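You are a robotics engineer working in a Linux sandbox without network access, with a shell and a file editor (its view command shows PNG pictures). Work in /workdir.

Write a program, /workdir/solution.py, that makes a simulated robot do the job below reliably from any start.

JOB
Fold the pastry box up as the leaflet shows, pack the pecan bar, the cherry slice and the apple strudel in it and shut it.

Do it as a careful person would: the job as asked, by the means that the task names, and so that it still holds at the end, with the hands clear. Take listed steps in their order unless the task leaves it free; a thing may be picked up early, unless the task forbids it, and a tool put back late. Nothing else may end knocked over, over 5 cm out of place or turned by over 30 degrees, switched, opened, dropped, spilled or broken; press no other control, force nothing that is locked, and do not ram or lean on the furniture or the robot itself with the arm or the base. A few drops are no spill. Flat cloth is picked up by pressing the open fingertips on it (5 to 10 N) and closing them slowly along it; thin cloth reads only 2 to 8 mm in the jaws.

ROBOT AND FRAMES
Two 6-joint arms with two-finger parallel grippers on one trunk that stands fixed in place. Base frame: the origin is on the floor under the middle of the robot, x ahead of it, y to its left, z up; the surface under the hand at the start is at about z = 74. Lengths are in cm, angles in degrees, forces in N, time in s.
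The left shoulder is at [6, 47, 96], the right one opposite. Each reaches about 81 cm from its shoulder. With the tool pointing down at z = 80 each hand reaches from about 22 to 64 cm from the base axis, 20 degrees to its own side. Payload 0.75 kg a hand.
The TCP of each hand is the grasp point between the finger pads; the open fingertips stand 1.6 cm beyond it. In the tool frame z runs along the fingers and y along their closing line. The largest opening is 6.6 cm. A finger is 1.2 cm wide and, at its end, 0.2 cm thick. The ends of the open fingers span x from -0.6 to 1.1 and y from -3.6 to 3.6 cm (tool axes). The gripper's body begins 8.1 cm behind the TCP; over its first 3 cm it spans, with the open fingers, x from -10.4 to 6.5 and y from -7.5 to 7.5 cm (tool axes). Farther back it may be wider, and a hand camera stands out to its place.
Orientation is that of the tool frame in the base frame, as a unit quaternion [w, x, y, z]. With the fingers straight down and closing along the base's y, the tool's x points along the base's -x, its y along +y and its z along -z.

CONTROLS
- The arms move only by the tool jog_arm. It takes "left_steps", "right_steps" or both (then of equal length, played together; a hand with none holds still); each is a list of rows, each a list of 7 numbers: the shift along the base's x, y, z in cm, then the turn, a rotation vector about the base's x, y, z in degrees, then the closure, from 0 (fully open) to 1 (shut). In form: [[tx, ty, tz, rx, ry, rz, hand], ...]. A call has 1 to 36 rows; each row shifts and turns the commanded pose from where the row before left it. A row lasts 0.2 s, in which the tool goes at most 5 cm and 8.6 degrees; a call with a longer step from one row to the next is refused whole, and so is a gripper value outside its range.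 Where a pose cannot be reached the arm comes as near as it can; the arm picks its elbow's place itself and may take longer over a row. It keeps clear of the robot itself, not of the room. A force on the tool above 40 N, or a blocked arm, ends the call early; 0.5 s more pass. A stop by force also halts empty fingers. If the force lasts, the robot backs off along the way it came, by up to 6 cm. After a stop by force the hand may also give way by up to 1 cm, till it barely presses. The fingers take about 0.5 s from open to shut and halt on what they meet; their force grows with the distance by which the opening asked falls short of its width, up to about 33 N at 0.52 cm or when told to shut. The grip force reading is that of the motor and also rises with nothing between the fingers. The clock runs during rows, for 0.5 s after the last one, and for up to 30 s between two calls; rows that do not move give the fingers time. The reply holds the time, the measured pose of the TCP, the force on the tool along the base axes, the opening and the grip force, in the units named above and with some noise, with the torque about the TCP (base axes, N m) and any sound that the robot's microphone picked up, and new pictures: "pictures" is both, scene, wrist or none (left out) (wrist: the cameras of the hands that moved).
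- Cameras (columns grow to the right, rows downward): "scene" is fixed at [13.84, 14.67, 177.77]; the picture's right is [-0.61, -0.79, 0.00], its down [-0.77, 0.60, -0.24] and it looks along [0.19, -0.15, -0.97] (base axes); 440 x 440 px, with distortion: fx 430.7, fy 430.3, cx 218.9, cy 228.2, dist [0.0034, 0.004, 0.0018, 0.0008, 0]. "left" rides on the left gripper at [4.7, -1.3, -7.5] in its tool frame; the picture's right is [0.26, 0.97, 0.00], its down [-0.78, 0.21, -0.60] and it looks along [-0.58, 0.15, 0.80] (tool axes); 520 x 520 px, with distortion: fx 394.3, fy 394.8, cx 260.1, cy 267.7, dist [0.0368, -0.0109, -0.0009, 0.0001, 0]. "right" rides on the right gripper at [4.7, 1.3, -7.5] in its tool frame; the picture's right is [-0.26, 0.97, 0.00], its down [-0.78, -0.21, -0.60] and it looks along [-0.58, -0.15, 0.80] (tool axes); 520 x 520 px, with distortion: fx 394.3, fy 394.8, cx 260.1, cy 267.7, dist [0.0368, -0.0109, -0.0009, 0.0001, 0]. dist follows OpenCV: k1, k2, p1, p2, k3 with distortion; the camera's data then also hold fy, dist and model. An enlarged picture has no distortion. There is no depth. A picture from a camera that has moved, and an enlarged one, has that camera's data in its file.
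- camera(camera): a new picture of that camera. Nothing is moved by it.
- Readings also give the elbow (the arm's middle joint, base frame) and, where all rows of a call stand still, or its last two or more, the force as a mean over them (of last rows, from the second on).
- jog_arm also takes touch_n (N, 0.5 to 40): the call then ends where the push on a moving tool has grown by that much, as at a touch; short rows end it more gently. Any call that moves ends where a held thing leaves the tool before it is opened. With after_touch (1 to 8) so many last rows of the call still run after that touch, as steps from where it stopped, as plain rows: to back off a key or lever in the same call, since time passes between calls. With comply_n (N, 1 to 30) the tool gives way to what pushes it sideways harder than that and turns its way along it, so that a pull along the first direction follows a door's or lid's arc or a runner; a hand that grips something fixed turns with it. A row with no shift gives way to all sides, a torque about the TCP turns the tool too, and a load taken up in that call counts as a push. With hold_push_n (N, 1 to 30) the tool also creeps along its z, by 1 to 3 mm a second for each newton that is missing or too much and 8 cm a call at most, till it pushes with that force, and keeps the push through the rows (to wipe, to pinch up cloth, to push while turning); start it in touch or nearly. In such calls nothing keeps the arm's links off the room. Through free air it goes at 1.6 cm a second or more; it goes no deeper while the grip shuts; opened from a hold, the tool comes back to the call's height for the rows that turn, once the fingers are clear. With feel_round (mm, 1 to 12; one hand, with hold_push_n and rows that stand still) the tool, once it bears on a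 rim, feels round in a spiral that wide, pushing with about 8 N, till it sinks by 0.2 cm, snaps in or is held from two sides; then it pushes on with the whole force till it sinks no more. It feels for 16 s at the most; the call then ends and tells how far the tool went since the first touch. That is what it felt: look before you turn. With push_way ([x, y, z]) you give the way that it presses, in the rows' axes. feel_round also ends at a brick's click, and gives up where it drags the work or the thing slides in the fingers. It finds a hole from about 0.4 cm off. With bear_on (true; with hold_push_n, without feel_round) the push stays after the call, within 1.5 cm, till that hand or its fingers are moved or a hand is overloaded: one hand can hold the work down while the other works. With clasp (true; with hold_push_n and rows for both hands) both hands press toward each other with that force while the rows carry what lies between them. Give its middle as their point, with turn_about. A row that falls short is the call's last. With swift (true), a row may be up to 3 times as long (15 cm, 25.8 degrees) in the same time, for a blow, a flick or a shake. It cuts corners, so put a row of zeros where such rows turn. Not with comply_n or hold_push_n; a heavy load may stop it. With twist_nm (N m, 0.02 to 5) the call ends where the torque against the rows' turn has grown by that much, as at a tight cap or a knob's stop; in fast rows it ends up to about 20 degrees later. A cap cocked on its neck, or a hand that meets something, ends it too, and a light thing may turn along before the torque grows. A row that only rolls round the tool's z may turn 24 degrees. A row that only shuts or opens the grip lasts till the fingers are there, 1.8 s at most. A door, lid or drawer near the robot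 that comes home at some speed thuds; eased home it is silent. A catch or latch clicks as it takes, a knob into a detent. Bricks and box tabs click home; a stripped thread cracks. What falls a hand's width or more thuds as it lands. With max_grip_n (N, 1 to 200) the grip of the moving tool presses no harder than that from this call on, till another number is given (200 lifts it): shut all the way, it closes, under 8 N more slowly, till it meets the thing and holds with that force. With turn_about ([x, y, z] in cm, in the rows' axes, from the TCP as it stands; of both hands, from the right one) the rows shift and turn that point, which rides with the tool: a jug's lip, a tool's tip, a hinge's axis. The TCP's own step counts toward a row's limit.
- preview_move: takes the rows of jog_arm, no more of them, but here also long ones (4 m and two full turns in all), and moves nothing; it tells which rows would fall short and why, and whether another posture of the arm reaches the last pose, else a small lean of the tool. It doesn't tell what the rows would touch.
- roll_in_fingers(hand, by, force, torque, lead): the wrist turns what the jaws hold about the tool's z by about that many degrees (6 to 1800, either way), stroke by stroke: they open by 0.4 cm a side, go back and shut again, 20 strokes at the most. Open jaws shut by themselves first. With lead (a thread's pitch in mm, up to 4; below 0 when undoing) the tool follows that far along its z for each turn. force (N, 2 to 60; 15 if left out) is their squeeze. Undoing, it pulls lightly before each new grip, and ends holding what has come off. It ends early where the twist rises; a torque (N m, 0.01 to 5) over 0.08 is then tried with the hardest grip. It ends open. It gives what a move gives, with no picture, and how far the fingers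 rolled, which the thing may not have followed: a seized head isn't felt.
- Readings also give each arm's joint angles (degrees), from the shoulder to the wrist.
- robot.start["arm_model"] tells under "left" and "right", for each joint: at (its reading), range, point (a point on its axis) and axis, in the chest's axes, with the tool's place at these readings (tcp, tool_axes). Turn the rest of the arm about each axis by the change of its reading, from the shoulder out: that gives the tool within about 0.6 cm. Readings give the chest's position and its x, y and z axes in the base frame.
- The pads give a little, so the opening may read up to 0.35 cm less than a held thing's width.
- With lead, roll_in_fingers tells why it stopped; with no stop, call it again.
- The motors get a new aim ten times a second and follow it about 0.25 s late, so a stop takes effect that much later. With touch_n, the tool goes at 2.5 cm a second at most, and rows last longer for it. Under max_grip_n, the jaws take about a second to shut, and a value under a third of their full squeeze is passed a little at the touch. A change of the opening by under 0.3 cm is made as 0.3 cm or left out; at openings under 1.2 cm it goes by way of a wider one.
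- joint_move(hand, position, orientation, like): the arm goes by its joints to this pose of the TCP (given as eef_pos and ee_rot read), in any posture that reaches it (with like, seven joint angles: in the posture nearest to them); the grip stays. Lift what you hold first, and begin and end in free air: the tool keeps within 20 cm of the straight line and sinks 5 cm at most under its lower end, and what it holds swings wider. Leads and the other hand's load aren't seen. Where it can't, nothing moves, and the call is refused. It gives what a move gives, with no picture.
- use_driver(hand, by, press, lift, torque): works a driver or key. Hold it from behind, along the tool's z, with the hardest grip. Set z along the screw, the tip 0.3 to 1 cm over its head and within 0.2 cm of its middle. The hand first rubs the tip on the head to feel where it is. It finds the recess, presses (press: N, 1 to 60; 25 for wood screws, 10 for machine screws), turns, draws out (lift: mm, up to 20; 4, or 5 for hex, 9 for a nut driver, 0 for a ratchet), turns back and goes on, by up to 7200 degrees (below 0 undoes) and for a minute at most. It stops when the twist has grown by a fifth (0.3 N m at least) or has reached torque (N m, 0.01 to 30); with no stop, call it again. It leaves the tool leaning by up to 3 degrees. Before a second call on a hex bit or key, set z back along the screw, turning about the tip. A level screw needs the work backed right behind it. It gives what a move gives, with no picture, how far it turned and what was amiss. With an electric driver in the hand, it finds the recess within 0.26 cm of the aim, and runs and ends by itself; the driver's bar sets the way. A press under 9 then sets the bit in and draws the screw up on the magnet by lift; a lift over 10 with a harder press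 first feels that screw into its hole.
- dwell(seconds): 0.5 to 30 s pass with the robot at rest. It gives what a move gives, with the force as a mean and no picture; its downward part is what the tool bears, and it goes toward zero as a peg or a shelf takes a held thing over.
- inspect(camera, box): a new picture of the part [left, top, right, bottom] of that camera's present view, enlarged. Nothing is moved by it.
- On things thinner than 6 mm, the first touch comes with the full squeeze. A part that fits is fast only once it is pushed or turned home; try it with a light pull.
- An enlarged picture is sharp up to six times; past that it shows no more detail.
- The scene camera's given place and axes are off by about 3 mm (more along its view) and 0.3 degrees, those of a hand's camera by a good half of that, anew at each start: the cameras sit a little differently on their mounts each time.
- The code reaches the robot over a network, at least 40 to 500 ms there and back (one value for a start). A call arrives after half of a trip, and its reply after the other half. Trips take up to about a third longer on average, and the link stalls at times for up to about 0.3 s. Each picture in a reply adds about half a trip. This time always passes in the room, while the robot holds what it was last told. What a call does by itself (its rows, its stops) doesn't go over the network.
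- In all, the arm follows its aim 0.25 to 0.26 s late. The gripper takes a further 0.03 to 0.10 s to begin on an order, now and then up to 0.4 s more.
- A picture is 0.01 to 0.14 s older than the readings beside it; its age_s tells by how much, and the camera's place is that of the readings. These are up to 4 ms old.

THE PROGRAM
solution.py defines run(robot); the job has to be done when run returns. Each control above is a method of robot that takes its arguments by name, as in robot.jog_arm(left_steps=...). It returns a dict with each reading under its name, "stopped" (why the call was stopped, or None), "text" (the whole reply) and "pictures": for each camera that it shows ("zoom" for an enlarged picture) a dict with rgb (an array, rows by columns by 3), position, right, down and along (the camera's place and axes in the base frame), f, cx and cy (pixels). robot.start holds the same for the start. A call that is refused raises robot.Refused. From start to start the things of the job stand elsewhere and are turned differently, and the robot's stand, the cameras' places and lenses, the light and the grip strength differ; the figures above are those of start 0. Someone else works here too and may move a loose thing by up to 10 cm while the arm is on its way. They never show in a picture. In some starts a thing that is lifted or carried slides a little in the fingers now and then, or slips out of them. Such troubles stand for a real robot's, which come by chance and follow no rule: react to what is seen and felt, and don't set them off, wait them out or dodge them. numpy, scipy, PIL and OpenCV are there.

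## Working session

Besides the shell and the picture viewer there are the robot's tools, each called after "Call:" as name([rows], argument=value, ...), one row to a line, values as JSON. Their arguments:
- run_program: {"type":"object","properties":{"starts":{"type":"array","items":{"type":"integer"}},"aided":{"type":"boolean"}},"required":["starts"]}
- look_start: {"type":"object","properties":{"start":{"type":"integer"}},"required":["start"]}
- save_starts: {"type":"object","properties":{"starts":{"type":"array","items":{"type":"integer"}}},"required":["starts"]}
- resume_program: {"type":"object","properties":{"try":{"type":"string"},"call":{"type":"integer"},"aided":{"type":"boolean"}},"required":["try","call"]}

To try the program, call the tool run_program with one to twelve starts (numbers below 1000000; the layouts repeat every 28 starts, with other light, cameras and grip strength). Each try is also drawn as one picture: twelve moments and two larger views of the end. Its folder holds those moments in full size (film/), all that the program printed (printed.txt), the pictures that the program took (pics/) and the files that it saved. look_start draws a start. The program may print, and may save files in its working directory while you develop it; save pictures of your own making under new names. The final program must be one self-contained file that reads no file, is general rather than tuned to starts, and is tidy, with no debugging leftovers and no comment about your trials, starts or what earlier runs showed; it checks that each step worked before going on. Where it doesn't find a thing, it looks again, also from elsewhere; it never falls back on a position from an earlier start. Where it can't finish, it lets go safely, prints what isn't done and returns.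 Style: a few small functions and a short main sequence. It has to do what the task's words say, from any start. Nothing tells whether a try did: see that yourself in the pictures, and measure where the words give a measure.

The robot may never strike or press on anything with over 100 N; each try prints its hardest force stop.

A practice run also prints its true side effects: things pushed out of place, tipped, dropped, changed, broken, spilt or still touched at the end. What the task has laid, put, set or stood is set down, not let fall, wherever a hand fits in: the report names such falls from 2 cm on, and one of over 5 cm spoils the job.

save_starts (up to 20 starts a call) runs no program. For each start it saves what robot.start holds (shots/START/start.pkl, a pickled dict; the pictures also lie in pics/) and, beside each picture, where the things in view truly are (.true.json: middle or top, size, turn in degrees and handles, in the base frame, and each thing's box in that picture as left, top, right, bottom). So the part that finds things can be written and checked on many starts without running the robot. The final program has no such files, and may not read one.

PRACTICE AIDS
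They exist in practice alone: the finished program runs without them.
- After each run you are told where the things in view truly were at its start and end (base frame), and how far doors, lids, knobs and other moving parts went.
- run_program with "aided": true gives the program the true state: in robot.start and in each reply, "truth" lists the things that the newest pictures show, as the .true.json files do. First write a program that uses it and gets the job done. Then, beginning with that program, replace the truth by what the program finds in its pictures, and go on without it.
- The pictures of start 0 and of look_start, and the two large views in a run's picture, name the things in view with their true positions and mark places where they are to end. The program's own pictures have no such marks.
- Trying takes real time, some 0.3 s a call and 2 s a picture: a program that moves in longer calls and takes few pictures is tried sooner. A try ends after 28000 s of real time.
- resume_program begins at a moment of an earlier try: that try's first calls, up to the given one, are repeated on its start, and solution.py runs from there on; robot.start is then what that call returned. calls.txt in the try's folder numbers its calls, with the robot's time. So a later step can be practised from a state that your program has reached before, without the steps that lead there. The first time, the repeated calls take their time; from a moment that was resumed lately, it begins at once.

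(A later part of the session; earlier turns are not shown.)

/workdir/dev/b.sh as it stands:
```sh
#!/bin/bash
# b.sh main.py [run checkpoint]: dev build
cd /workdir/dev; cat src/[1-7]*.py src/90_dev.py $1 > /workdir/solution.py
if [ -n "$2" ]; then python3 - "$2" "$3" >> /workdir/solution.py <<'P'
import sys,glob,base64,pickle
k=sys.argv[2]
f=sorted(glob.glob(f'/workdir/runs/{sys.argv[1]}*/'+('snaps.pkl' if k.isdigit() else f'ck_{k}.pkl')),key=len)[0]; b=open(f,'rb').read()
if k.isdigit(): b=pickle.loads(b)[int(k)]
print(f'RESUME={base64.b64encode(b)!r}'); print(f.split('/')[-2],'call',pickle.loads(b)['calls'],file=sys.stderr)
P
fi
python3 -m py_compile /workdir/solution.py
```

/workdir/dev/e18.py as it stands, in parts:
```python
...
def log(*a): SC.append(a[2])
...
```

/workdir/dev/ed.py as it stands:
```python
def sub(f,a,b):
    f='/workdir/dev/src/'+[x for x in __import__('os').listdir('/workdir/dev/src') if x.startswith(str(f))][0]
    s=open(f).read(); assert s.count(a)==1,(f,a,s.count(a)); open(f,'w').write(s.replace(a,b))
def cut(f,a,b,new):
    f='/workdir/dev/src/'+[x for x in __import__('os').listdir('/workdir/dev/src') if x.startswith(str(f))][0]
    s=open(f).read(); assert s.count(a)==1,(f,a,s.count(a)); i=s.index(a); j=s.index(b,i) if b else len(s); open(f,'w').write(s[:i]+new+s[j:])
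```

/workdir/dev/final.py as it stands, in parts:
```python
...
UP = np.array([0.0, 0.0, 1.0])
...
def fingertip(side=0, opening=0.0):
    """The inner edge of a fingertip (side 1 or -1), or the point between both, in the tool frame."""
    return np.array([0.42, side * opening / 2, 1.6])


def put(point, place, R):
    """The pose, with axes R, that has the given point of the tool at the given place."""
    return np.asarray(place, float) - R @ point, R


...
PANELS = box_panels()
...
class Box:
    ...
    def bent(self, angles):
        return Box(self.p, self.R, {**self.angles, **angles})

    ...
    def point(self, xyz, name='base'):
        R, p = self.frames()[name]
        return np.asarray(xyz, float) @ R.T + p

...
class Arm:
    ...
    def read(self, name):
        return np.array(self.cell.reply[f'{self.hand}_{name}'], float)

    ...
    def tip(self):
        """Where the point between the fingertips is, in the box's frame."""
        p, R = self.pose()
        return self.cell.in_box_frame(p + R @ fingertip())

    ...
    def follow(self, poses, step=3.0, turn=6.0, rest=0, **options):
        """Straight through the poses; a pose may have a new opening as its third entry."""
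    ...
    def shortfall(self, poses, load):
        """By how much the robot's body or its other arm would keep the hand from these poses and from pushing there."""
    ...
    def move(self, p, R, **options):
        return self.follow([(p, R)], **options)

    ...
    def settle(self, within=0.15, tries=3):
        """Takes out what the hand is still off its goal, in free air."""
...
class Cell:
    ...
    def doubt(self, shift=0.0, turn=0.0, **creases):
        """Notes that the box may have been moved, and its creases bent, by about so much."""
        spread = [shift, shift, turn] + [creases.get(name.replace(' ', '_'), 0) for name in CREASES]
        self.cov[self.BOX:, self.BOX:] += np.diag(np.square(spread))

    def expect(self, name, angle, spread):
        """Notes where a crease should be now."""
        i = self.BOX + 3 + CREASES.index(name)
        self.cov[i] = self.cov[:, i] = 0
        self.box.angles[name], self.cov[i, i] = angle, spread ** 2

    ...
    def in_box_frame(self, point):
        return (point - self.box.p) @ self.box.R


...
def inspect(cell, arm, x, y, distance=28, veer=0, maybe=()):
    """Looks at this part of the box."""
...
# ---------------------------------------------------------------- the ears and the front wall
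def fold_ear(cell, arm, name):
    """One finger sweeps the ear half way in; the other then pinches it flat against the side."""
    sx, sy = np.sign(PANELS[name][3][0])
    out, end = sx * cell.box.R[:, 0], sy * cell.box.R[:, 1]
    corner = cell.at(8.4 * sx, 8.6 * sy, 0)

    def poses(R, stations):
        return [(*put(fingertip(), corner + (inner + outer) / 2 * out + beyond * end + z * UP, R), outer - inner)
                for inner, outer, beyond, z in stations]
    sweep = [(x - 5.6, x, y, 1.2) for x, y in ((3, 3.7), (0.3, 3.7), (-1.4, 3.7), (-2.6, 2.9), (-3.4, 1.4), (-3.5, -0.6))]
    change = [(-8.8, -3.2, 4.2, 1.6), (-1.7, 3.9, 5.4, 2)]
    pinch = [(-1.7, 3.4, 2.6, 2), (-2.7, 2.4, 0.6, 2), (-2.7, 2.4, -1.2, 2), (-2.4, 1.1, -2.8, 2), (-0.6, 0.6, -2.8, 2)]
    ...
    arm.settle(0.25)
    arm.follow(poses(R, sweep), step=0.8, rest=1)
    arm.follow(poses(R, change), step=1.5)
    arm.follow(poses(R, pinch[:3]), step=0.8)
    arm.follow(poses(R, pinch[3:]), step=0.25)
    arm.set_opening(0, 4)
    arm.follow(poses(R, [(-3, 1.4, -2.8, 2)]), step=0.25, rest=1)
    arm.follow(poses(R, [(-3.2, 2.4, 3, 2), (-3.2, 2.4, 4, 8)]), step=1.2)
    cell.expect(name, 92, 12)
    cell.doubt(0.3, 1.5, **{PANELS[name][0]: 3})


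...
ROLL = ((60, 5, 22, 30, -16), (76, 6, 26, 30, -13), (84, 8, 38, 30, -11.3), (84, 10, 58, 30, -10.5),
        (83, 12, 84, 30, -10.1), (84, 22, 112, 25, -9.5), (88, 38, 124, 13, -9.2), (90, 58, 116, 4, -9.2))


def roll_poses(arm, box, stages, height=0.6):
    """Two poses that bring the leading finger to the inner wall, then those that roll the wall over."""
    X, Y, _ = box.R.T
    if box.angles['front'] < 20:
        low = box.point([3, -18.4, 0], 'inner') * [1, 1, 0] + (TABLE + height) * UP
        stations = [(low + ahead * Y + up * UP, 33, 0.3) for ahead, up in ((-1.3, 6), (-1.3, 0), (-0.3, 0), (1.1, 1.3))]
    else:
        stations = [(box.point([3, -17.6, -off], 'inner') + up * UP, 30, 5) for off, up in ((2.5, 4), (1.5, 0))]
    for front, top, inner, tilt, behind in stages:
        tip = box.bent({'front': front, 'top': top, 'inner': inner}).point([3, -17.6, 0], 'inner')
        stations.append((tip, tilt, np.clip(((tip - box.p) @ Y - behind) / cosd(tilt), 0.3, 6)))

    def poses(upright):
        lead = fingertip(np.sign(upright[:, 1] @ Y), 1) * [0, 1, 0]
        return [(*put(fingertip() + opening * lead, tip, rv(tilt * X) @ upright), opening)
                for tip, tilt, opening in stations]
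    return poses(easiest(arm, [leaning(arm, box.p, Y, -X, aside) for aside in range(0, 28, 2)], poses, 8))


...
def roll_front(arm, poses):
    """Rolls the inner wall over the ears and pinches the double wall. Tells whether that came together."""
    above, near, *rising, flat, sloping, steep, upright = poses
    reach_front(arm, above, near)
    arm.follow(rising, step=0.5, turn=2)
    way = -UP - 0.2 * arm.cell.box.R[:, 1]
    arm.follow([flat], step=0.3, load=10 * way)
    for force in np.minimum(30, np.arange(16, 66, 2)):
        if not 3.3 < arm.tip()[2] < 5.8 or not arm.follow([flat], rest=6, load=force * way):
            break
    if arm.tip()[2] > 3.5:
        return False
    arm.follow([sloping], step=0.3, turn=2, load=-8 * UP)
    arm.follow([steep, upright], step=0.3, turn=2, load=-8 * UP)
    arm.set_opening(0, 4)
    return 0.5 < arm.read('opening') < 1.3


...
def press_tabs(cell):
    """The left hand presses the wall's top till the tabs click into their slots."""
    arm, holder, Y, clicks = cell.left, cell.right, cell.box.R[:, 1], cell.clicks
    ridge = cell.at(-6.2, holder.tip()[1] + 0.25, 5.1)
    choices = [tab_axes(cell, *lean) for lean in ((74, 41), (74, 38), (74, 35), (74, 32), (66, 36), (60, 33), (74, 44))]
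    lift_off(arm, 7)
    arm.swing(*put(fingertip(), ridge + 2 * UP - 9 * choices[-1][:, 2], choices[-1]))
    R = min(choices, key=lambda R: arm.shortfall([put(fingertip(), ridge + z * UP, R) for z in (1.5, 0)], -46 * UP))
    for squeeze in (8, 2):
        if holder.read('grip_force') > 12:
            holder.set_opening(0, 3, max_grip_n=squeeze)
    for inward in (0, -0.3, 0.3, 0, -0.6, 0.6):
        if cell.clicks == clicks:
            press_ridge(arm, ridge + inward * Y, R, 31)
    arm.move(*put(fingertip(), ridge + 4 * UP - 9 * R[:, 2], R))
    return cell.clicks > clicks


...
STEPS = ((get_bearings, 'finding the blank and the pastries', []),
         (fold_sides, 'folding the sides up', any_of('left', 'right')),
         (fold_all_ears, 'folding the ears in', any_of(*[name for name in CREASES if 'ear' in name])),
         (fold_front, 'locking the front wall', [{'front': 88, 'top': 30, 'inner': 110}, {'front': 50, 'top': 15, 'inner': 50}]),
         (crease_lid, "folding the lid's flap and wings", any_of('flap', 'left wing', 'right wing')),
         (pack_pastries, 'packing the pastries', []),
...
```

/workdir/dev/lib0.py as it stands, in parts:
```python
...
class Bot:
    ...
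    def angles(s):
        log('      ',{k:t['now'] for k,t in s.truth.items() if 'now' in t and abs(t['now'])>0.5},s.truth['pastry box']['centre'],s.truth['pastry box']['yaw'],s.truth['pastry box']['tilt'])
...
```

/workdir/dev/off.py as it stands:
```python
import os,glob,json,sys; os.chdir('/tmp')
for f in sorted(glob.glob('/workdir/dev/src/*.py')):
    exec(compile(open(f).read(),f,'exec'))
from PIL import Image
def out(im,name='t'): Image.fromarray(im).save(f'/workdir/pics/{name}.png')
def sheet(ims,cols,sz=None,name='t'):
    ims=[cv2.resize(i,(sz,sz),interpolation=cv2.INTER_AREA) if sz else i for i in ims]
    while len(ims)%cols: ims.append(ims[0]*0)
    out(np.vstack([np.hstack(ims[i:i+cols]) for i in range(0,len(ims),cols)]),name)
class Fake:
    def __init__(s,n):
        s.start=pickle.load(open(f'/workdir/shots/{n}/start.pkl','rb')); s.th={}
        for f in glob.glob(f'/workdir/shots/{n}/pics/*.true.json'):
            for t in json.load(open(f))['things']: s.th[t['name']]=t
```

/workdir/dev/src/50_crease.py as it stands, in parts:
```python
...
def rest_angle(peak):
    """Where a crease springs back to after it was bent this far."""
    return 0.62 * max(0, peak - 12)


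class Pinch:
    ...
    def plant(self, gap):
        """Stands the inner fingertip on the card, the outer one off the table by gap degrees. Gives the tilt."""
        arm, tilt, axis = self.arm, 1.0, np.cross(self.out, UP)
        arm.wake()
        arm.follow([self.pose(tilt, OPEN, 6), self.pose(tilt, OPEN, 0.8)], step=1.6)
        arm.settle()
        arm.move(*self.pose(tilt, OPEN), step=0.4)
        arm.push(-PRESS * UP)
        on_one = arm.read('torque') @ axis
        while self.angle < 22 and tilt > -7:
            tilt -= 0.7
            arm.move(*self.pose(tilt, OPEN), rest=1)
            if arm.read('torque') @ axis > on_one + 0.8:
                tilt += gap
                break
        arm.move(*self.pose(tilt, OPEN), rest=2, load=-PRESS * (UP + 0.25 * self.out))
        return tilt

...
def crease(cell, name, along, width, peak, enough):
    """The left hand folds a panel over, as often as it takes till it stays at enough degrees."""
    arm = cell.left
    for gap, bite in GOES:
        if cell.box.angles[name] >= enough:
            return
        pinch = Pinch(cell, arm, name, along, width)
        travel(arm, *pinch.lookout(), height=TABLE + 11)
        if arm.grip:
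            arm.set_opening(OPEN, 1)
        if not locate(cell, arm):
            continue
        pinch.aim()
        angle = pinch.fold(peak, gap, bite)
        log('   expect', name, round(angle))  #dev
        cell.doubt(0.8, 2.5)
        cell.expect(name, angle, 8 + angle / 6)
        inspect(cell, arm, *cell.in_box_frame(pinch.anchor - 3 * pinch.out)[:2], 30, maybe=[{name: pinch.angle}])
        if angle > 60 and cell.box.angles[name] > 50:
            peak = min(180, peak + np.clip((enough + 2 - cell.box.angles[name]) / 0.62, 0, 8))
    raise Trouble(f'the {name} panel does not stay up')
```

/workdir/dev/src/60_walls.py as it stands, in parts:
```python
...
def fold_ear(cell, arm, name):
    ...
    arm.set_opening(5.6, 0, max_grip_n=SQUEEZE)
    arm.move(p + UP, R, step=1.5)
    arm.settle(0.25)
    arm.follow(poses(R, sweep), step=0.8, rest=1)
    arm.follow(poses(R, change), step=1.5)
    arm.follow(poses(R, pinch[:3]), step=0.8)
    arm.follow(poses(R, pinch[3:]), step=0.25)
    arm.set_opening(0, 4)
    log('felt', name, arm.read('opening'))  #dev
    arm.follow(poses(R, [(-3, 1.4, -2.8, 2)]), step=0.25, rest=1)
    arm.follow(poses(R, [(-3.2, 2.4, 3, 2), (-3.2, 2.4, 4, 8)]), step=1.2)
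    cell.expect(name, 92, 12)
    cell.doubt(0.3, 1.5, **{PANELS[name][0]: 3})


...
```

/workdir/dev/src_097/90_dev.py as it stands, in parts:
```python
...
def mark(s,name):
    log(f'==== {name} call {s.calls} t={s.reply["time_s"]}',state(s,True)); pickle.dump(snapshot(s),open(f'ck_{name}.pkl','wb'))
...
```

```bash
cd /workdir/dev; python3 - <<'P'
from ed import *
sub(50,"""        cell.expect(name, angle, 8 + angle / 6)
        inspect(cell, arm, *cell.in_box_frame(pinch.anchor - 3 * pinch.out)[:2], 30, maybe=[{name: pinch.angle}])
""","""        cell.expect(name, angle, 5 if angle >= rest_angle(peak) else 8 + angle / 6)
        inspect(cell, arm, *cell.in_box_frame(pinch.anchor - 3 * pinch.out)[:2], 30,
                maybe=[{name: pinch.angle}, {name: (pinch.angle + angle) / 2}])
""")
sub(60,'''    """One finger sweeps the ear half way in; the other then pinches it flat against the side."""''',
'''    """One finger sweeps the ear half way in; the other then pinches it flat against the side.

    Tells whether the fingers felt both layers."""''')
sub(60,"""    log('felt', name, arm.read('opening'))  #dev
""","""    doubled = 0.5 < arm.read('opening') < 1.2
    log('felt', name, arm.read('opening'))  #dev
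""")
sub(60,"""    cell.expect(name, 92, 12)
    cell.doubt(0.3, 1.5, **{PANELS[name][0]: 3})
""","""    cell.expect(name, 94, 3 if doubled else 12)
    cell.doubt(0.3, 1.5, **{PANELS[name][0]: 3})
    return doubled
""")
sub(60,"""                fold_ear(cell, arm, name)
                inspect(cell, arm, 0, y, maybe=[{name: 10}, {name: 50}])
""","""                doubled = fold_ear(cell, arm, name)
                inspect(cell, arm, 0, y, maybe=[] if doubled else [{name: 10}, {name: 50}])
""")
sub(60,"""        (83, 12, 84, 30, -10.1), (84, 22, 112, 25, -9.5), (88, 38, 124, 13, -9.2), (90, 58, 116, 4, -9.2))
""","""        (83, 12, 84, 30, -10.1), (84, 22, 112, 25, -9.5), (88, 38, 124, 13, -9.2), (90, 58, 116, 4, -9.2))
ROLL_AGAIN = ((83, 12, 84, 30, -9.5), *ROLL[-3:])
""")
sub(60,'''    """Two poses that bring the leading finger to the inner wall, then those that roll the wall over."""''',
'''    """Poses that bring the leading finger to the inner wall, then those that roll the wall over.

    A wall that was rolled before is raised by the finger behind it instead."""''')
sub(60,"""    else:
        stations = [(box.point([3, -17.6, -off], 'inner') + up * UP, 30, 5) for off, up in ((2.5, 4), (1.5, 0))]
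""","""    elif box.angles['top'] + box.angles['inner'] > 72:
        stages, rest = ROLL_AGAIN, box.angles['front']
        stations = [(box.bent({'front': front}).point([3, -12.3, 0], 'front') + (4.5 + ahead) * Y + (4.5 + up) * UP, 45, 6.4)
                    for front, ahead, up in ((rest, -2.8, 5), (rest, -2.8, 0), (rest, 0, 0), (max(rest, 66), 0, 0), (86, 0, 0))]
    else:
        stations = [(box.point([3, -17.6, -off], 'inner') + up * UP, 30, 5) for off, up in ((2.5, 4), (1.5, 0))]
""")
sub(60,"""    arm.follow([sloping], step=0.3, turn=2, load=-8 * UP)
    arm.follow([steep, upright], step=0.3, turn=2, load=-8 * UP)
""","""    for onward in ([sloping], [steep, upright], [upright]):  # the last for when the wall's snapping over stops the hand
        arm.follow(onward, step=0.3, turn=2, load=-8 * UP)
""")
sub(60,"""    arm.settle()
    arm.move(*put(fingertip(), point, R), step=0.3)
""","""    arm.settle()
    if np.linalg.norm(arm.tip() - arm.cell.in_box_frame(point)) > 2.5:
        return False
    arm.move(*put(fingertip(), point, R), step=0.3)
""")
sub(60,"""    R = min(choices, key=lambda R: arm.shortfall([put(fingertip(), ridge + z * UP, R) for z in (1.5, 0)], -46 * UP))
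""","""    gaps = [arm.shortfall([put(fingertip(), ridge + z * UP, R) for z in (1.5, 0)], -46 * UP) for R in choices]
    log('   gaps', np.round(gaps, 1))  #dev
    if min(gaps) > 7:
        return False
    R = choices[int(np.argmin(gaps))]
""")
P
cd /workdir; grep -n "TROUBLE" runs/098_start57/log.txt | cut -c1-100; awk '/==== raised/,0' runs/098_start57/log.txt | cut -c1-190 | head -70
```

```text
902:==== TROUBLE 872 the lid is stuck Traceback (most recent call last):|  File "solution.py", line 
==== raised call 861 t=1774.8 front=90.0 top=85.3 inner=93.8 back=16.4 lid=7.5 flap=94.8 left=89.0 LFE=90.2 LBE=94.3 LW=84.2 right=89.0 RFE=90.2 RBE=95.6 RW=71.4 @40.6,3.9,0
862l 6.2,35.9,17.9 e-0.8,-0.4,-0.1 F11,2,-3 w4.03/0  front=90.4 LFE=90.5 RFE=90.5 
863l 6.8,36.7,18.0 e-0.3,0.4,-0.1 F9,2,-2 w4.03/0   
864l 6.8,36.6,18.0 e-0.3,0.4,-0.0 F8,3,-1 w6.59/0   
865l 7.0,14.3,13.0 e-0.1,7.0,4.4 F-6,3,-2 w6.59/0  top=86.8 inner=92.8 lid=6.1 @41.2,3.5,-3 
866l 7.2,8.5,8.4 e0.1,0.9,-0.1 F-4,4,-1 w6.59/0  back=90.7 lid=7.4 
867l 6.5,7.1,9.0 e0.7,1.2,0.2 F-11,7,1 w5.18/2  back=89.8 lid=4.0 RW=110.3 
868l 6.4,6.1,8.5 e0.8,1.4,0.2 F-11,11,3 w5.22/3  back=90.8 lid=13.9 RW=109.7 
869l 6.4,6.0,8.4 e0.8,1.2,0.1 F-6,8,4 w5.22/3  lid=15.2 RBE=96.5 
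870l 6.4,6.0,8.3 e0.8,1.2,0.0 F6,5,4 w5.22/3  lid=16.1 RBE=97.6 RW=110.2 
871l 6.1,5.8,8.1 e0.6,1.0,-0.2 F-4,10,4 w5.22/2  lid=19.4 RBE=100.0 RW=114.7 
872l 6.1,5.7,8.1 e0.4,0.9,-0.2 F1,9,6 w5.25/4  lid=20.1 RBE=100.7 
==== TROUBLE 872 the lid is stuck Traceback (most recent call last):|  File "solution.py", line 1666, in attempt|    return step(cell)|  File "solution.py", line 1616, in shut_box|    shut_l
873l 6.1,5.7,8.0 e0.4,0.9,-0.3 F10,-3,2 w5.25/3  RBE=101.9 RW=114.1 
874l 6.8,6.4,8.0 e1.0,1.6,-0.2 F3,-0,-0 w6.59/0  back=88.7 lid=11.6 RBE=96.0 RW=91.3 
875l 7.6,8.3,11.2 e-0.1,0.8,-0.8 F1,-0,-7 w6.59/0  back=78.2 lid=8.0 RW=76.8 
876l -11.6,30.4,26.6 e-0.0,0.5,0.2 F7,-3,3 w6.56/0  front=89.3 inner=92.2 LFE=89.6 LBE=94.7 RFE=89.6 @39.4,4.2,6 
877r -0.2,-8.0,5.1 e-0.2,0.4,0.1 F-3,-1,6 w0.10/0   
878r -0.2,-7.6,5.6 e-0.2,0.8,0.6 F-0,3,7 w1.47/0  back=41.6 
879r -0.0,-11.9,8.3 e0.0,0.0,-0.3 F8,6,-6 w1.60/0   @39.4,3.4,5 
880r 0.1,-11.9,12.5 e0.2,0.1,-0.4 F0,1,-6 w1.60/0   
881r -11.7,-38.1,26.3 e0.2,-0.0,-0.1 F6,4,1 w1.60/0  lid=6.1 RW=71.4 
882l -4.5,9.9,27.0 e0.2,0.7,-0.1 F-9,10,-5 w6.56/0   
883   look64 q=0.57 234 [40, 91, 86, 92] step [-0.1 -0.1  6.1 -2.1 -0.9  0. ] err [0.8 0.3 1.4] top=90±1(87) inner=89±1(92) back=32±2(41) lid=17±2(6) flap=97±0(95) LFE=87±1(90) RFE=88±1(90) 
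884l -7.2,31.9,26.6 e-0.1,0.5,0.1 F6,-4,3 w6.56/0   
885r -7.2,-5.5,24.7 e0.1,-0.1,-0.3 F-9,-12,-5 w1.60/0   
886r -7.2,-5.4,24.7 e0.2,-0.0,-0.3 F-10,-11,-4 w6.56/0   
887   look65 q=0.52 218 [132, 110, 112, 111] step [ 0.3 -0.  -0.  -0.1  0.1  0. ] err [0.7 0.4 1.3] top=90±1(87) inner=89±1(92) back=33±1(41) lid=16±1(6) flap=97±0(95) LFE=87±1(90) RFE=88±1(
888r -14.5,-36.5,26.0 e0.1,-0.1,-0.4 F7,3,2 w6.56/0   
889r -14.6,-36.5,26.0 e-0.0,-0.1,-0.4 F7,4,0 w6.56/0   
890l -3.0,13.1,27.3 e0.4,0.6,-0.0 F-8,10,-5 w6.56/0   
891   look66 q=0.58 254 [81, 76, 79, 75] step [-0.1 -0.1 -0.  -0.   0.   0.1] err [0.7 0.4 1.3] top=90±1(87) inner=89±1(92) back=34±1(41) lid=15±1(6) flap=97±0(95) LFE=87±1(90) RFE=88±1(90) 
892l -7.2,31.6,26.7 e-0.1,0.4,0.2 F6,-4,3 w6.56/0   
893r -6.8,-8.6,25.5 e0.1,-0.4,-0.1 F-9,-10,-5 w6.56/0   
894   look67 q=0.49 192 [130, 133, 135, 129] step [ 0.2 -0.   0.1 -0.  -0.   0. ] err [0.7 0.3 1.4] top=90±1(87) inner=89±1(92) back=34±1(41) lid=15±1(6) flap=97±0(95) LFE=87±1(90) RFE=88±1(
895r 0.2,-8.4,12.7 e0.2,-0.1,-0.3 F10,5,-3 w6.56/0   
896r 0.2,-8.4,12.8 e0.2,-0.1,-0.2 F7,4,-2 w0.32/0   
897r -0.0,-8.4,5.8 e0.0,-0.1,-0.2 F-1,-0,2 w0.32/0   
898r 0.0,-8.3,5.2 e0.1,0.0,0.2 F-9,-5,8 w0.29/0  front=90.5 LFE=90.3 RFE=90.3 
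899r 0.1,-8.3,5.1 e0.1,0.0,0.1 F-2,-1,21 w0.06/0   
900l -4.1,24.4,27.3 e0.0,0.6,-0.1 F-5,6,-4 w6.56/0   
901   look68 q=0.53 165 [164, 165, 165, 165] step [-0.  -0.3 -0.2  0.1  0.1  0. ] err [0.7 0.4 0.3] front=89±0(91) top=90±1(87) inner=89±1(92) back=35±1(41) lid=14±1(6) flap=97±0(95) LFE=87±
902l 6.6,36.8,27.3 e-0.4,0.5,-0.3 F9,2,-0 w6.56/0   
903l 6.7,36.7,17.8 e-0.3,0.5,-0.2 F1,1,3 w6.56/0   
904l 6.7,36.7,17.7 e-0.4,0.4,-0.4 F-0,1,2 w6.56/0   
905l 7.2,13.9,12.8 e0.0,6.6,4.2 F-8,4,2 w6.56/0  lid=8.4 
906l 7.5,8.3,8.5 e0.4,0.8,0.0 F-6,6,2 w6.56/0  back=90.7 lid=14.1 
907l 6.4,6.7,8.8 e0.7,0.8,-0.0 F-8,8,1 w5.22/1  lid=12.4 RW=94.6 
908l 6.3,5.9,8.2 e0.7,1.1,-0.1 F-10,10,4 w5.09/3  lid=23.6 RW=96.5 
909l 6.3,5.9,8.2 e0.7,1.1,-0.1 F-1,6,5 w5.06/3   
910l 6.3,5.8,8.1 e0.7,1.0,-0.2 F-6,11,5 w5.06/1  lid=25.8 RBE=96.2 RW=96.9 
911l 6.3,5.7,8.1 e0.7,0.9,-0.2 F5,5,6 w5.06/1  lid=26.7 RW=97.4 
912l 6.3,5.6,8.0 e0.6,0.8,-0.2 F5,7,4 w5.02/1  lid=28.3 RW=98.3 
913l 6.3,5.2,7.7 e0.5,1.2,-0.2 F-10,11,4 w5.09/3  lid=34.7 RW=96.3 
914l 6.3,5.2,7.6 e0.5,1.1,-0.3 F-8,10,5 w5.09/3  lid=36.1 
915l 6.5,4.7,7.2 e0.7,1.4,-0.3 F-6,8,6 w5.12/3  lid=45.6 RBE=100.4 RW=87.0 
916l 7.1,4.1,7.0 e0.7,1.4,-0.6 F12,-4,-3 w5.66/1  lid=58.8 RBE=103.8 RW=86.7 
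917l 6.8,2.9,7.4 e0.5,0.9,-0.4 F10,-5,-2 w5.06/0  lid=66.3 
918l 5.2,0.8,7.3 e0.4,0.5,-0.2 F2,0,4 w2.05/0  lid=73.1 RBE=102.9 
919r 0.1,-8.1,5.4 e0.2,-0.2,-0.0 F-7,-5,18 w0.93/0  lid=73.4 flap=107.1 RBE=99.9 
920l 4.8,-0.4,6.5 e0.9,1.1,0.1 F-5,11,8 w0.38/0  lid=80.5 flap=117.4 RBE=97.7 
921r 0.2,-8.0,5.5 e0.2,-0.2,0.0 F-4,-7,4 w1.02/0  flap=122.5 
922r 0.1,-16.0,13.1 e0.1,-0.1,-0.3 F8,4,-4 w1.15/0  front=89.3 lid=81.9 flap=95.4 LW=87.3 RFE=89.6 
923l 3.9,-2.6,4.7 e-0.0,0.5,-0.4 F-3,3,9 w0.38/0  lid=91.5 flap=94.7 LW=87.6 right=89.6 RW=87.6 
924l 4.0,-2.7,4.9 e0.1,0.4,-0.3 F-5,4,1 w0.38/0  LFE=89.6 
925l 4.0,-2.6,18.7 e0.1,0.5,-0.4 F1,-0,-6 w0.38/0   
926r -14.3,-36.5,26.2 e0.3,-0.1,-0.2 F7,2,1 w1.15/0   
927l -3.1,13.0,27.3 e0.3,0.5,-0.1 F2,-1,-3 w0.38/0  left=89.6 LBE=97.5 
928l -3.1,13.1,27.4 e0.3,0.6,0.0 F1,0,-5 w6.56/0   
   look FAILED 0.36 [81, 88, 88, 74]
```

```bash
cd /workdir/dev; cat mall.py; cat mtest.py; cat resume.py | head -20; cat dry.py | head -60
```

```text
def main(cell):
    cell.verbose=1
    for i,(step,_,creases) in enumerate(STEPS):
        if i<getattr(cell,'stage',0): continue
        trouble=attempt(cell,step,creases)
        if trouble: log('==== GAVE UP',trouble); break
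        cell.stage=i+1; cell.mark(step.__name__)
    cell.call('dwell',seconds=10); cell.call('camera',camera='scene')
def main(cell):
    cell.verbose=1
    extra=int(cell.robot.start['left_eef_pos'][0]*100)%3==0
    for i,(step,_,creases) in enumerate(STEPS):
        if step is shut_box and extra:
            park(cell.right); inspect(cell,cell.left,0,0); cell.mark('extra')
            place_box(cell,Box(cell.box.p+[4,2,0],Rz(-4)@cell.box.R,cell.box.angles),10); cell.mark('displaced')
        trouble=attempt(cell,step,creases)
        if trouble: log('==== GAVE UP',trouble); break
        cell.stage=i+1; cell.mark(step.__name__)
    cell.call('dwell',seconds=10); cell.call('camera',camera='scene')
RESUME={'left': ([36.627923850299645, 0.8800000000000001, 75.29975631225022], [[0.0, 0.9998476951563913, -0.01745240643728351], [1.0, 0.0, 0.0], [0.0, -0.01745240643728351, -0.9998476951563913]]), 'right': ([40.3, -39.73, 105.71], [[-0.9998700085794339, -0.002015866952781117, -0.01599694420168269], [-0.001983869064641734, 0.9999960002639827, -0.002015866952781117], [0.016000943937700116, -0.001983869064641734, -0.9998700085794339]])}
OFFSET=4
exec(open('/workdir/dev/off.py').read())
# kinematic dry run: perfect arms, perfect sight
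def dry(n,verbose=0):
    f=Fake(n); c=HOOK.cell=Cell(f); th=f.th; stat={}; cur=['']
    t=th['pastry box']; P={k:(np.array([*th[k]['centre'][:2],75.6]),th[k]['yaw']) for k in PASTRIES if k in th}
    if len(P)<3:
        import lay; 
        k=list(P)[0]; i=list(PASTRIES).index(k)
        for j,m in enumerate(PASTRIES): P.setdefault(m,(P[k][0]+7.4*(j-i)*Rz(P[k][1])[:,0],P[k][1]))
    body=np.array([(x,y,z) for z in(-8.1,-11) for x,y in((2.9,7.5),(2.9,-7.5),(-2.1,7.5),(-2.1,-7.5),(6.5,3),(6.5,-3),(-10.4,3),(-10.4,-3))])
    def note(k,v):
        import inspect as I
        names=[fr.function for fr in I.stack(0) if fr.function in('slide','carry','crease','fold_ear','lift_front','roll_front','press_tabs','hold','take_pastry','lay_pastry','shut_lid','survey','park')]
        key=(k,(names[0] if names else cur[0])+(CUR[0] if names[:1] in(['crease'],['fold_ear']) else '')); stat[key]=min(stat.get(key,99),v)
    def play(arm,path,load=None,**o):
        lw=min(leeway(q) for q,_ in path); note('lee',lw)
        if lw<-1: raise Trouble(f'{arm.hand} reach {lw:.0f} {path[int(np.argmin([leeway(q) for q,_ in path]))][0].round()}')
        st=pa=99
        for q,g in path[::2]+path[-1:]:
            p,R=arm.true(q); w=6.6*(1-g); pts=np.vstack([body]+[finger_corners(s,w)[:4]*(1-t)+t*np.array([(x,s*y,-8.1) for x in(-2.1,2.9) for y in(3,7.5)]) for s in(1,-1) for t in (0,.25,.5)])@R.T+p
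            st=min(st,np.maximum(pts[:,0]-17.5,pts[:,2]-82.8).min())
            if cur[0] not in('pack_pastries','shut_box'):
                for m,(mid,yaw) in P.items():
                    d=np.abs((pts-mid)@Rz(yaw))-[2,5,1.6]; pa=min(pa,d.max(1).min())
                    if V and d.max(1).min()<.6: print(m,d.max(1).argmin(),pts[d.max(1).argmin()],R[:,2])
                d=np.abs((pts-P['cherry slice'][0]+1.1*UP)@Rz(P['cherry slice'][1]))-[12,8,.6]; pa=min(pa,d.max(1).min())
        note('stand',st); note('tray',pa)
        arm.q,arm.grip=path[-1]
        if load is not None: arm.load=load
        return True
    Arm.play=play; Arm.shortfall=lambda *a:0; Arm.wake=lambda a:None; Arm.settle=lambda a,*k:None; Arm.read_joints=lambda a:a.q; Arm.view=lambda a,h=None:None
    def read(a,k):
        if k=='opening': return max(6.6*(1-a.grip),3.5 if cur[0]=='pack_pastries' else 0.25 if cur[0]=='shut_box' else 0.7)
        return 0 if k=='grip_force' else np.zeros(3)
    Arm.read=read
    def look(s,arm,maybe=(),reach=0,turn=0,held=None):
        if reach: s.box=Box([*t['centre'][:2],TABLE],Rz(t['yaw']))
        return True
    Cell.look=look; Cell.mark=lambda s,n:None; Cell.call=lambda s,*a,**k:None
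    def fold(s,peak,gap,bite):
        CUR[0]=s.name
        s.arm.follow([s.pose(1,OPEN,6),s.pose(1,OPEN),s.pose(-3,OPEN),s.pose(ROCK,4),s.pose(ROCK,OPEN),s.pose(8,OPEN),s.pose(8,OPEN,6)],turn=6)
        return 26 if s.name=='inner' else 75 if s.name in('left','right') else 92 if s.name=='flap' else 86 if s.name=='left wing' else 64
    Pinch.fold=fold
    G=globals(); G['spot']=lambda v,w,name,centre,reach,least=0:P[name]; G['tints']=lambda v:0; c.wood=0
    lp=ORIG['lay_pastry']
    def lay_p(cell,name,R): lp(cell,name,R); P[name]=(cell.at(LANES[name][1],0,1.6),cell.box.yaw())
    G['lay_pastry']=lay_p
    tip0=ORIG['tip']; Arm.tip=lambda a: tip0(a)-(UP*2 if cur[0]=='fold_front' and a.hand=='right' else 0)
    def pt(cell): cell.clicks+=0; ORIG['press_tabs'](cell); return True
    G['press_tabs']=pt
    places=[]; cy=ORIG['carry']
    def car(cell,goal):
        b=cell.box; mid,yaw=P['cherry slice']; worst=99; out=np.array([(x,y,0) for x in np.arange(-8,8.1,2) for y in ([-18.7] if b.angles['front']<20 else [-12.3] if b.angles['front']<80 else [-9.1])])
        g=np.array([-9,3,0.])
        for u in np.linspace(0,1,11):
            R=Rz(b.yaw()+u*(goal.yaw()-b.yaw())); p=(1-u)*(b.p+b.R@g)+u*(goal.p+goal.R@g)-R@g
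            worst=min(worst,(np.abs((out@R.T+p-mid)@Rz(yaw))[:,:2]-[12,8]).max(1).min())
        cy(cell,goal); places.append(f'({goal.p[0]:.0f},{goal.p[1]:.1f},{goal.yaw():.0f}|{worst:.1f})')
    G['carry']=car
```

```bash
cd /workdir/dev; cat > m2.py <<'P'
def main(cell):
    cell.verbose=1
    i=cell.stage; step,_,creases=STEPS[i]
    try: step(cell)
    except Trouble as e: log('==== TROUBLE',e,traceback.format_exc()[-500:])
    cell.mark(step.__name__)
P
./b.sh m2.py 098_start75 488; ls /workdir/runs/098_start75 | grep -v fit_ | head -20; grep -n "^ *48[6-9]" /workdir/runs/098_start75/calls.txt | cut -c1-150
```

```text
calls.txt
ck_fold_all_ears.pkl
ck_fold_sides.pkl
ck_get_bearings.pkl
ck_lifted.pkl
ck_placed.pkl
film
film.png
log.txt
pics
printed.txt
replies.pkl
snaps.pkl
solution.py
486:486 903.6 s jog_arm
487:487 904.8 s jog_arm
488:488 904.9 s camera
489:489 913.5 s jog_arm098_start75 call 488
```

Call:
resume_program(try="098_start75", call=488, aided=true)

```text
start 75: the program ran to its end; ended at 1223 s after 177 calls; force stops 3, the hardest at 48 N; side effects: none; picture: runs/099_start75/film.png
truly, at the start (base frame, cm): pastry box middle [36.5, 18.1, 74.1], turned -6.0 degrees; pecan bar middle [35.0, -9.5, 75.6], turned -15.0 degrees; pastry box inside top [36.5, 18.2, 74.3], turned -6.0 degrees; cherry slice middle [42.2, -11.4, 75.5], turned -15.0 degrees; apple strudel middle [49.4, -13.2, 75.8], turned -17.0 degrees; pastry box right side middle [47.1, 17.0, 74.1], turned to 0.0 degrees (shut 90.0, open 0.0); pastry box back wall middle [37.6, 29.2, 74.1], turned to -0.0 degrees (shut 90.0, open 0.0); pastry box right back ear middle [48.2, 28.1, 74.1], turned to 0.0 degrees (shut 90.0, open 0.0); baking tray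 middle [42.2, -11.4, 74.5], turned -15.0 degrees; pastry box left side middle [25.9, 19.1, 74.1], turned to 0.0 degrees (shut 90.0, open 0.0); pastry box front wall middle [35.4, 6.9, 74.1], turned to -0.0 degrees (shut 90.0, open 0.0); pastry box right front ear middle [45.9, 5.6, 74.1], turned to -0.0 degrees (shut 90.0, open 0.0); pastry box left back ear middle [27.0, 30.2, 74.1], turned to 0.0 degrees (shut 90.0, open 0.0); pastry box wall top middle [35.1, 4.4, 74.1], turned to -0.0 degrees (shut 90.0, open 0.0); pastry box lid middle [38.6, 39.8, 74.1], turned to 0.0 degrees (shut 90.0, open 0.0); pastry box right lid wing middle [48.3, 39.1, 74.1], turned to 0.0 degrees (shut 90.0, open 0.0)
truly, at the end (base frame, cm): pastry box middle [41.8, 12.1, 74.2], turned -2.0 degrees; pecan bar middle [35.0, -9.5, 75.6], turned -15.0 degrees; pastry box inside top [41.8, 12.3, 74.3], turned -2.0 degrees; cherry slice middle [42.2, -11.3, 75.5], turned -15.0 degrees; apple strudel middle [49.4, -13.2, 75.8], turned -17.0 degrees; pastry box left lid wing middle [32.9, 34.6, 74.2], turned to 0.0 degrees (shut 90.0, open 0.0); pastry box left back ear middle [36.2, 20.8, 76.4], turned to 93.0 degrees (shut 90.0, open 0.0); pastry box lid middle [42.6, 33.9, 74.1], turned to 0.0 degrees (shut 90.0, open 0.0); pastry box lid flap middle [42.9, 44.1, 74.2], turned to 0.0 degrees (shut 90.0, open 0.0); pastry box back wall middle [42.2, 23.3, 74.2], turned to -0.0 degrees (shut 90.0, open 0.0); pastry box left side middle [33.4, 12.4, 76.4], turned to 89.6 degrees (shut 90.0, open 0.0); pastry box right back ear middle [48.0, 20.3, 76.4], turned to 93.4 degrees (shut 90.0, open 0.0); pastry box right lid wing middle [52.3, 33.9, 74.2], turned to 0.0 degrees (shut 90.0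, open 0.0); baking tray middle [42.2, -11.4, 74.5], turned -15.0 degrees; pastry box right side middle [50.2, 11.8, 76.4], turned to 89.0 degrees (shut 90.0, open 0.0); pastry box wall top middle [41.5, 3.5, 78.7], turned to 84.2 degrees (shut 90.0, open 0.0)
truly, parts that move: pastry box right side turns from 90 (shut) to 0 (open) degrees: 0 at the start, 0 to 135.8 on the way, 89 at the end; pastry box back wall turns from 90 (shut) to 0 (open) degrees: -0 at the start, -1.4 to 0.2 on the way, -0 at the end; pastry box right back ear turns from 90 (shut) to 0 (open) degrees: 0 at the start, -2.6 to 172 on the way, 93.4 at the end; pastry box left side turns from 90 (shut) to 0 (open) degrees: 0 at the start, 0 to 135.6 on the way, 89.6 at the end; pastry box front wall turns from 90 (shut) to 0 (open) degrees: -0 at the start, -0.1 to 93.3 on the way, 89.4 at the end; pastry box right front ear turns from 90 (shut) to 0 (open) degrees: -0 at the start, -2.6 to 172 on the way, 89.6 at the end; pastry box left back ear turns from 90 (shut) to 0 (open) degrees: 0 at the start, -2.3 to 172 on the way, 93 at the end; pastry box wall top turns from 90 (shut) to 0 (open) degrees: -0 at the start, -0 to 85.6 on the way, 84.2 at the end
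```

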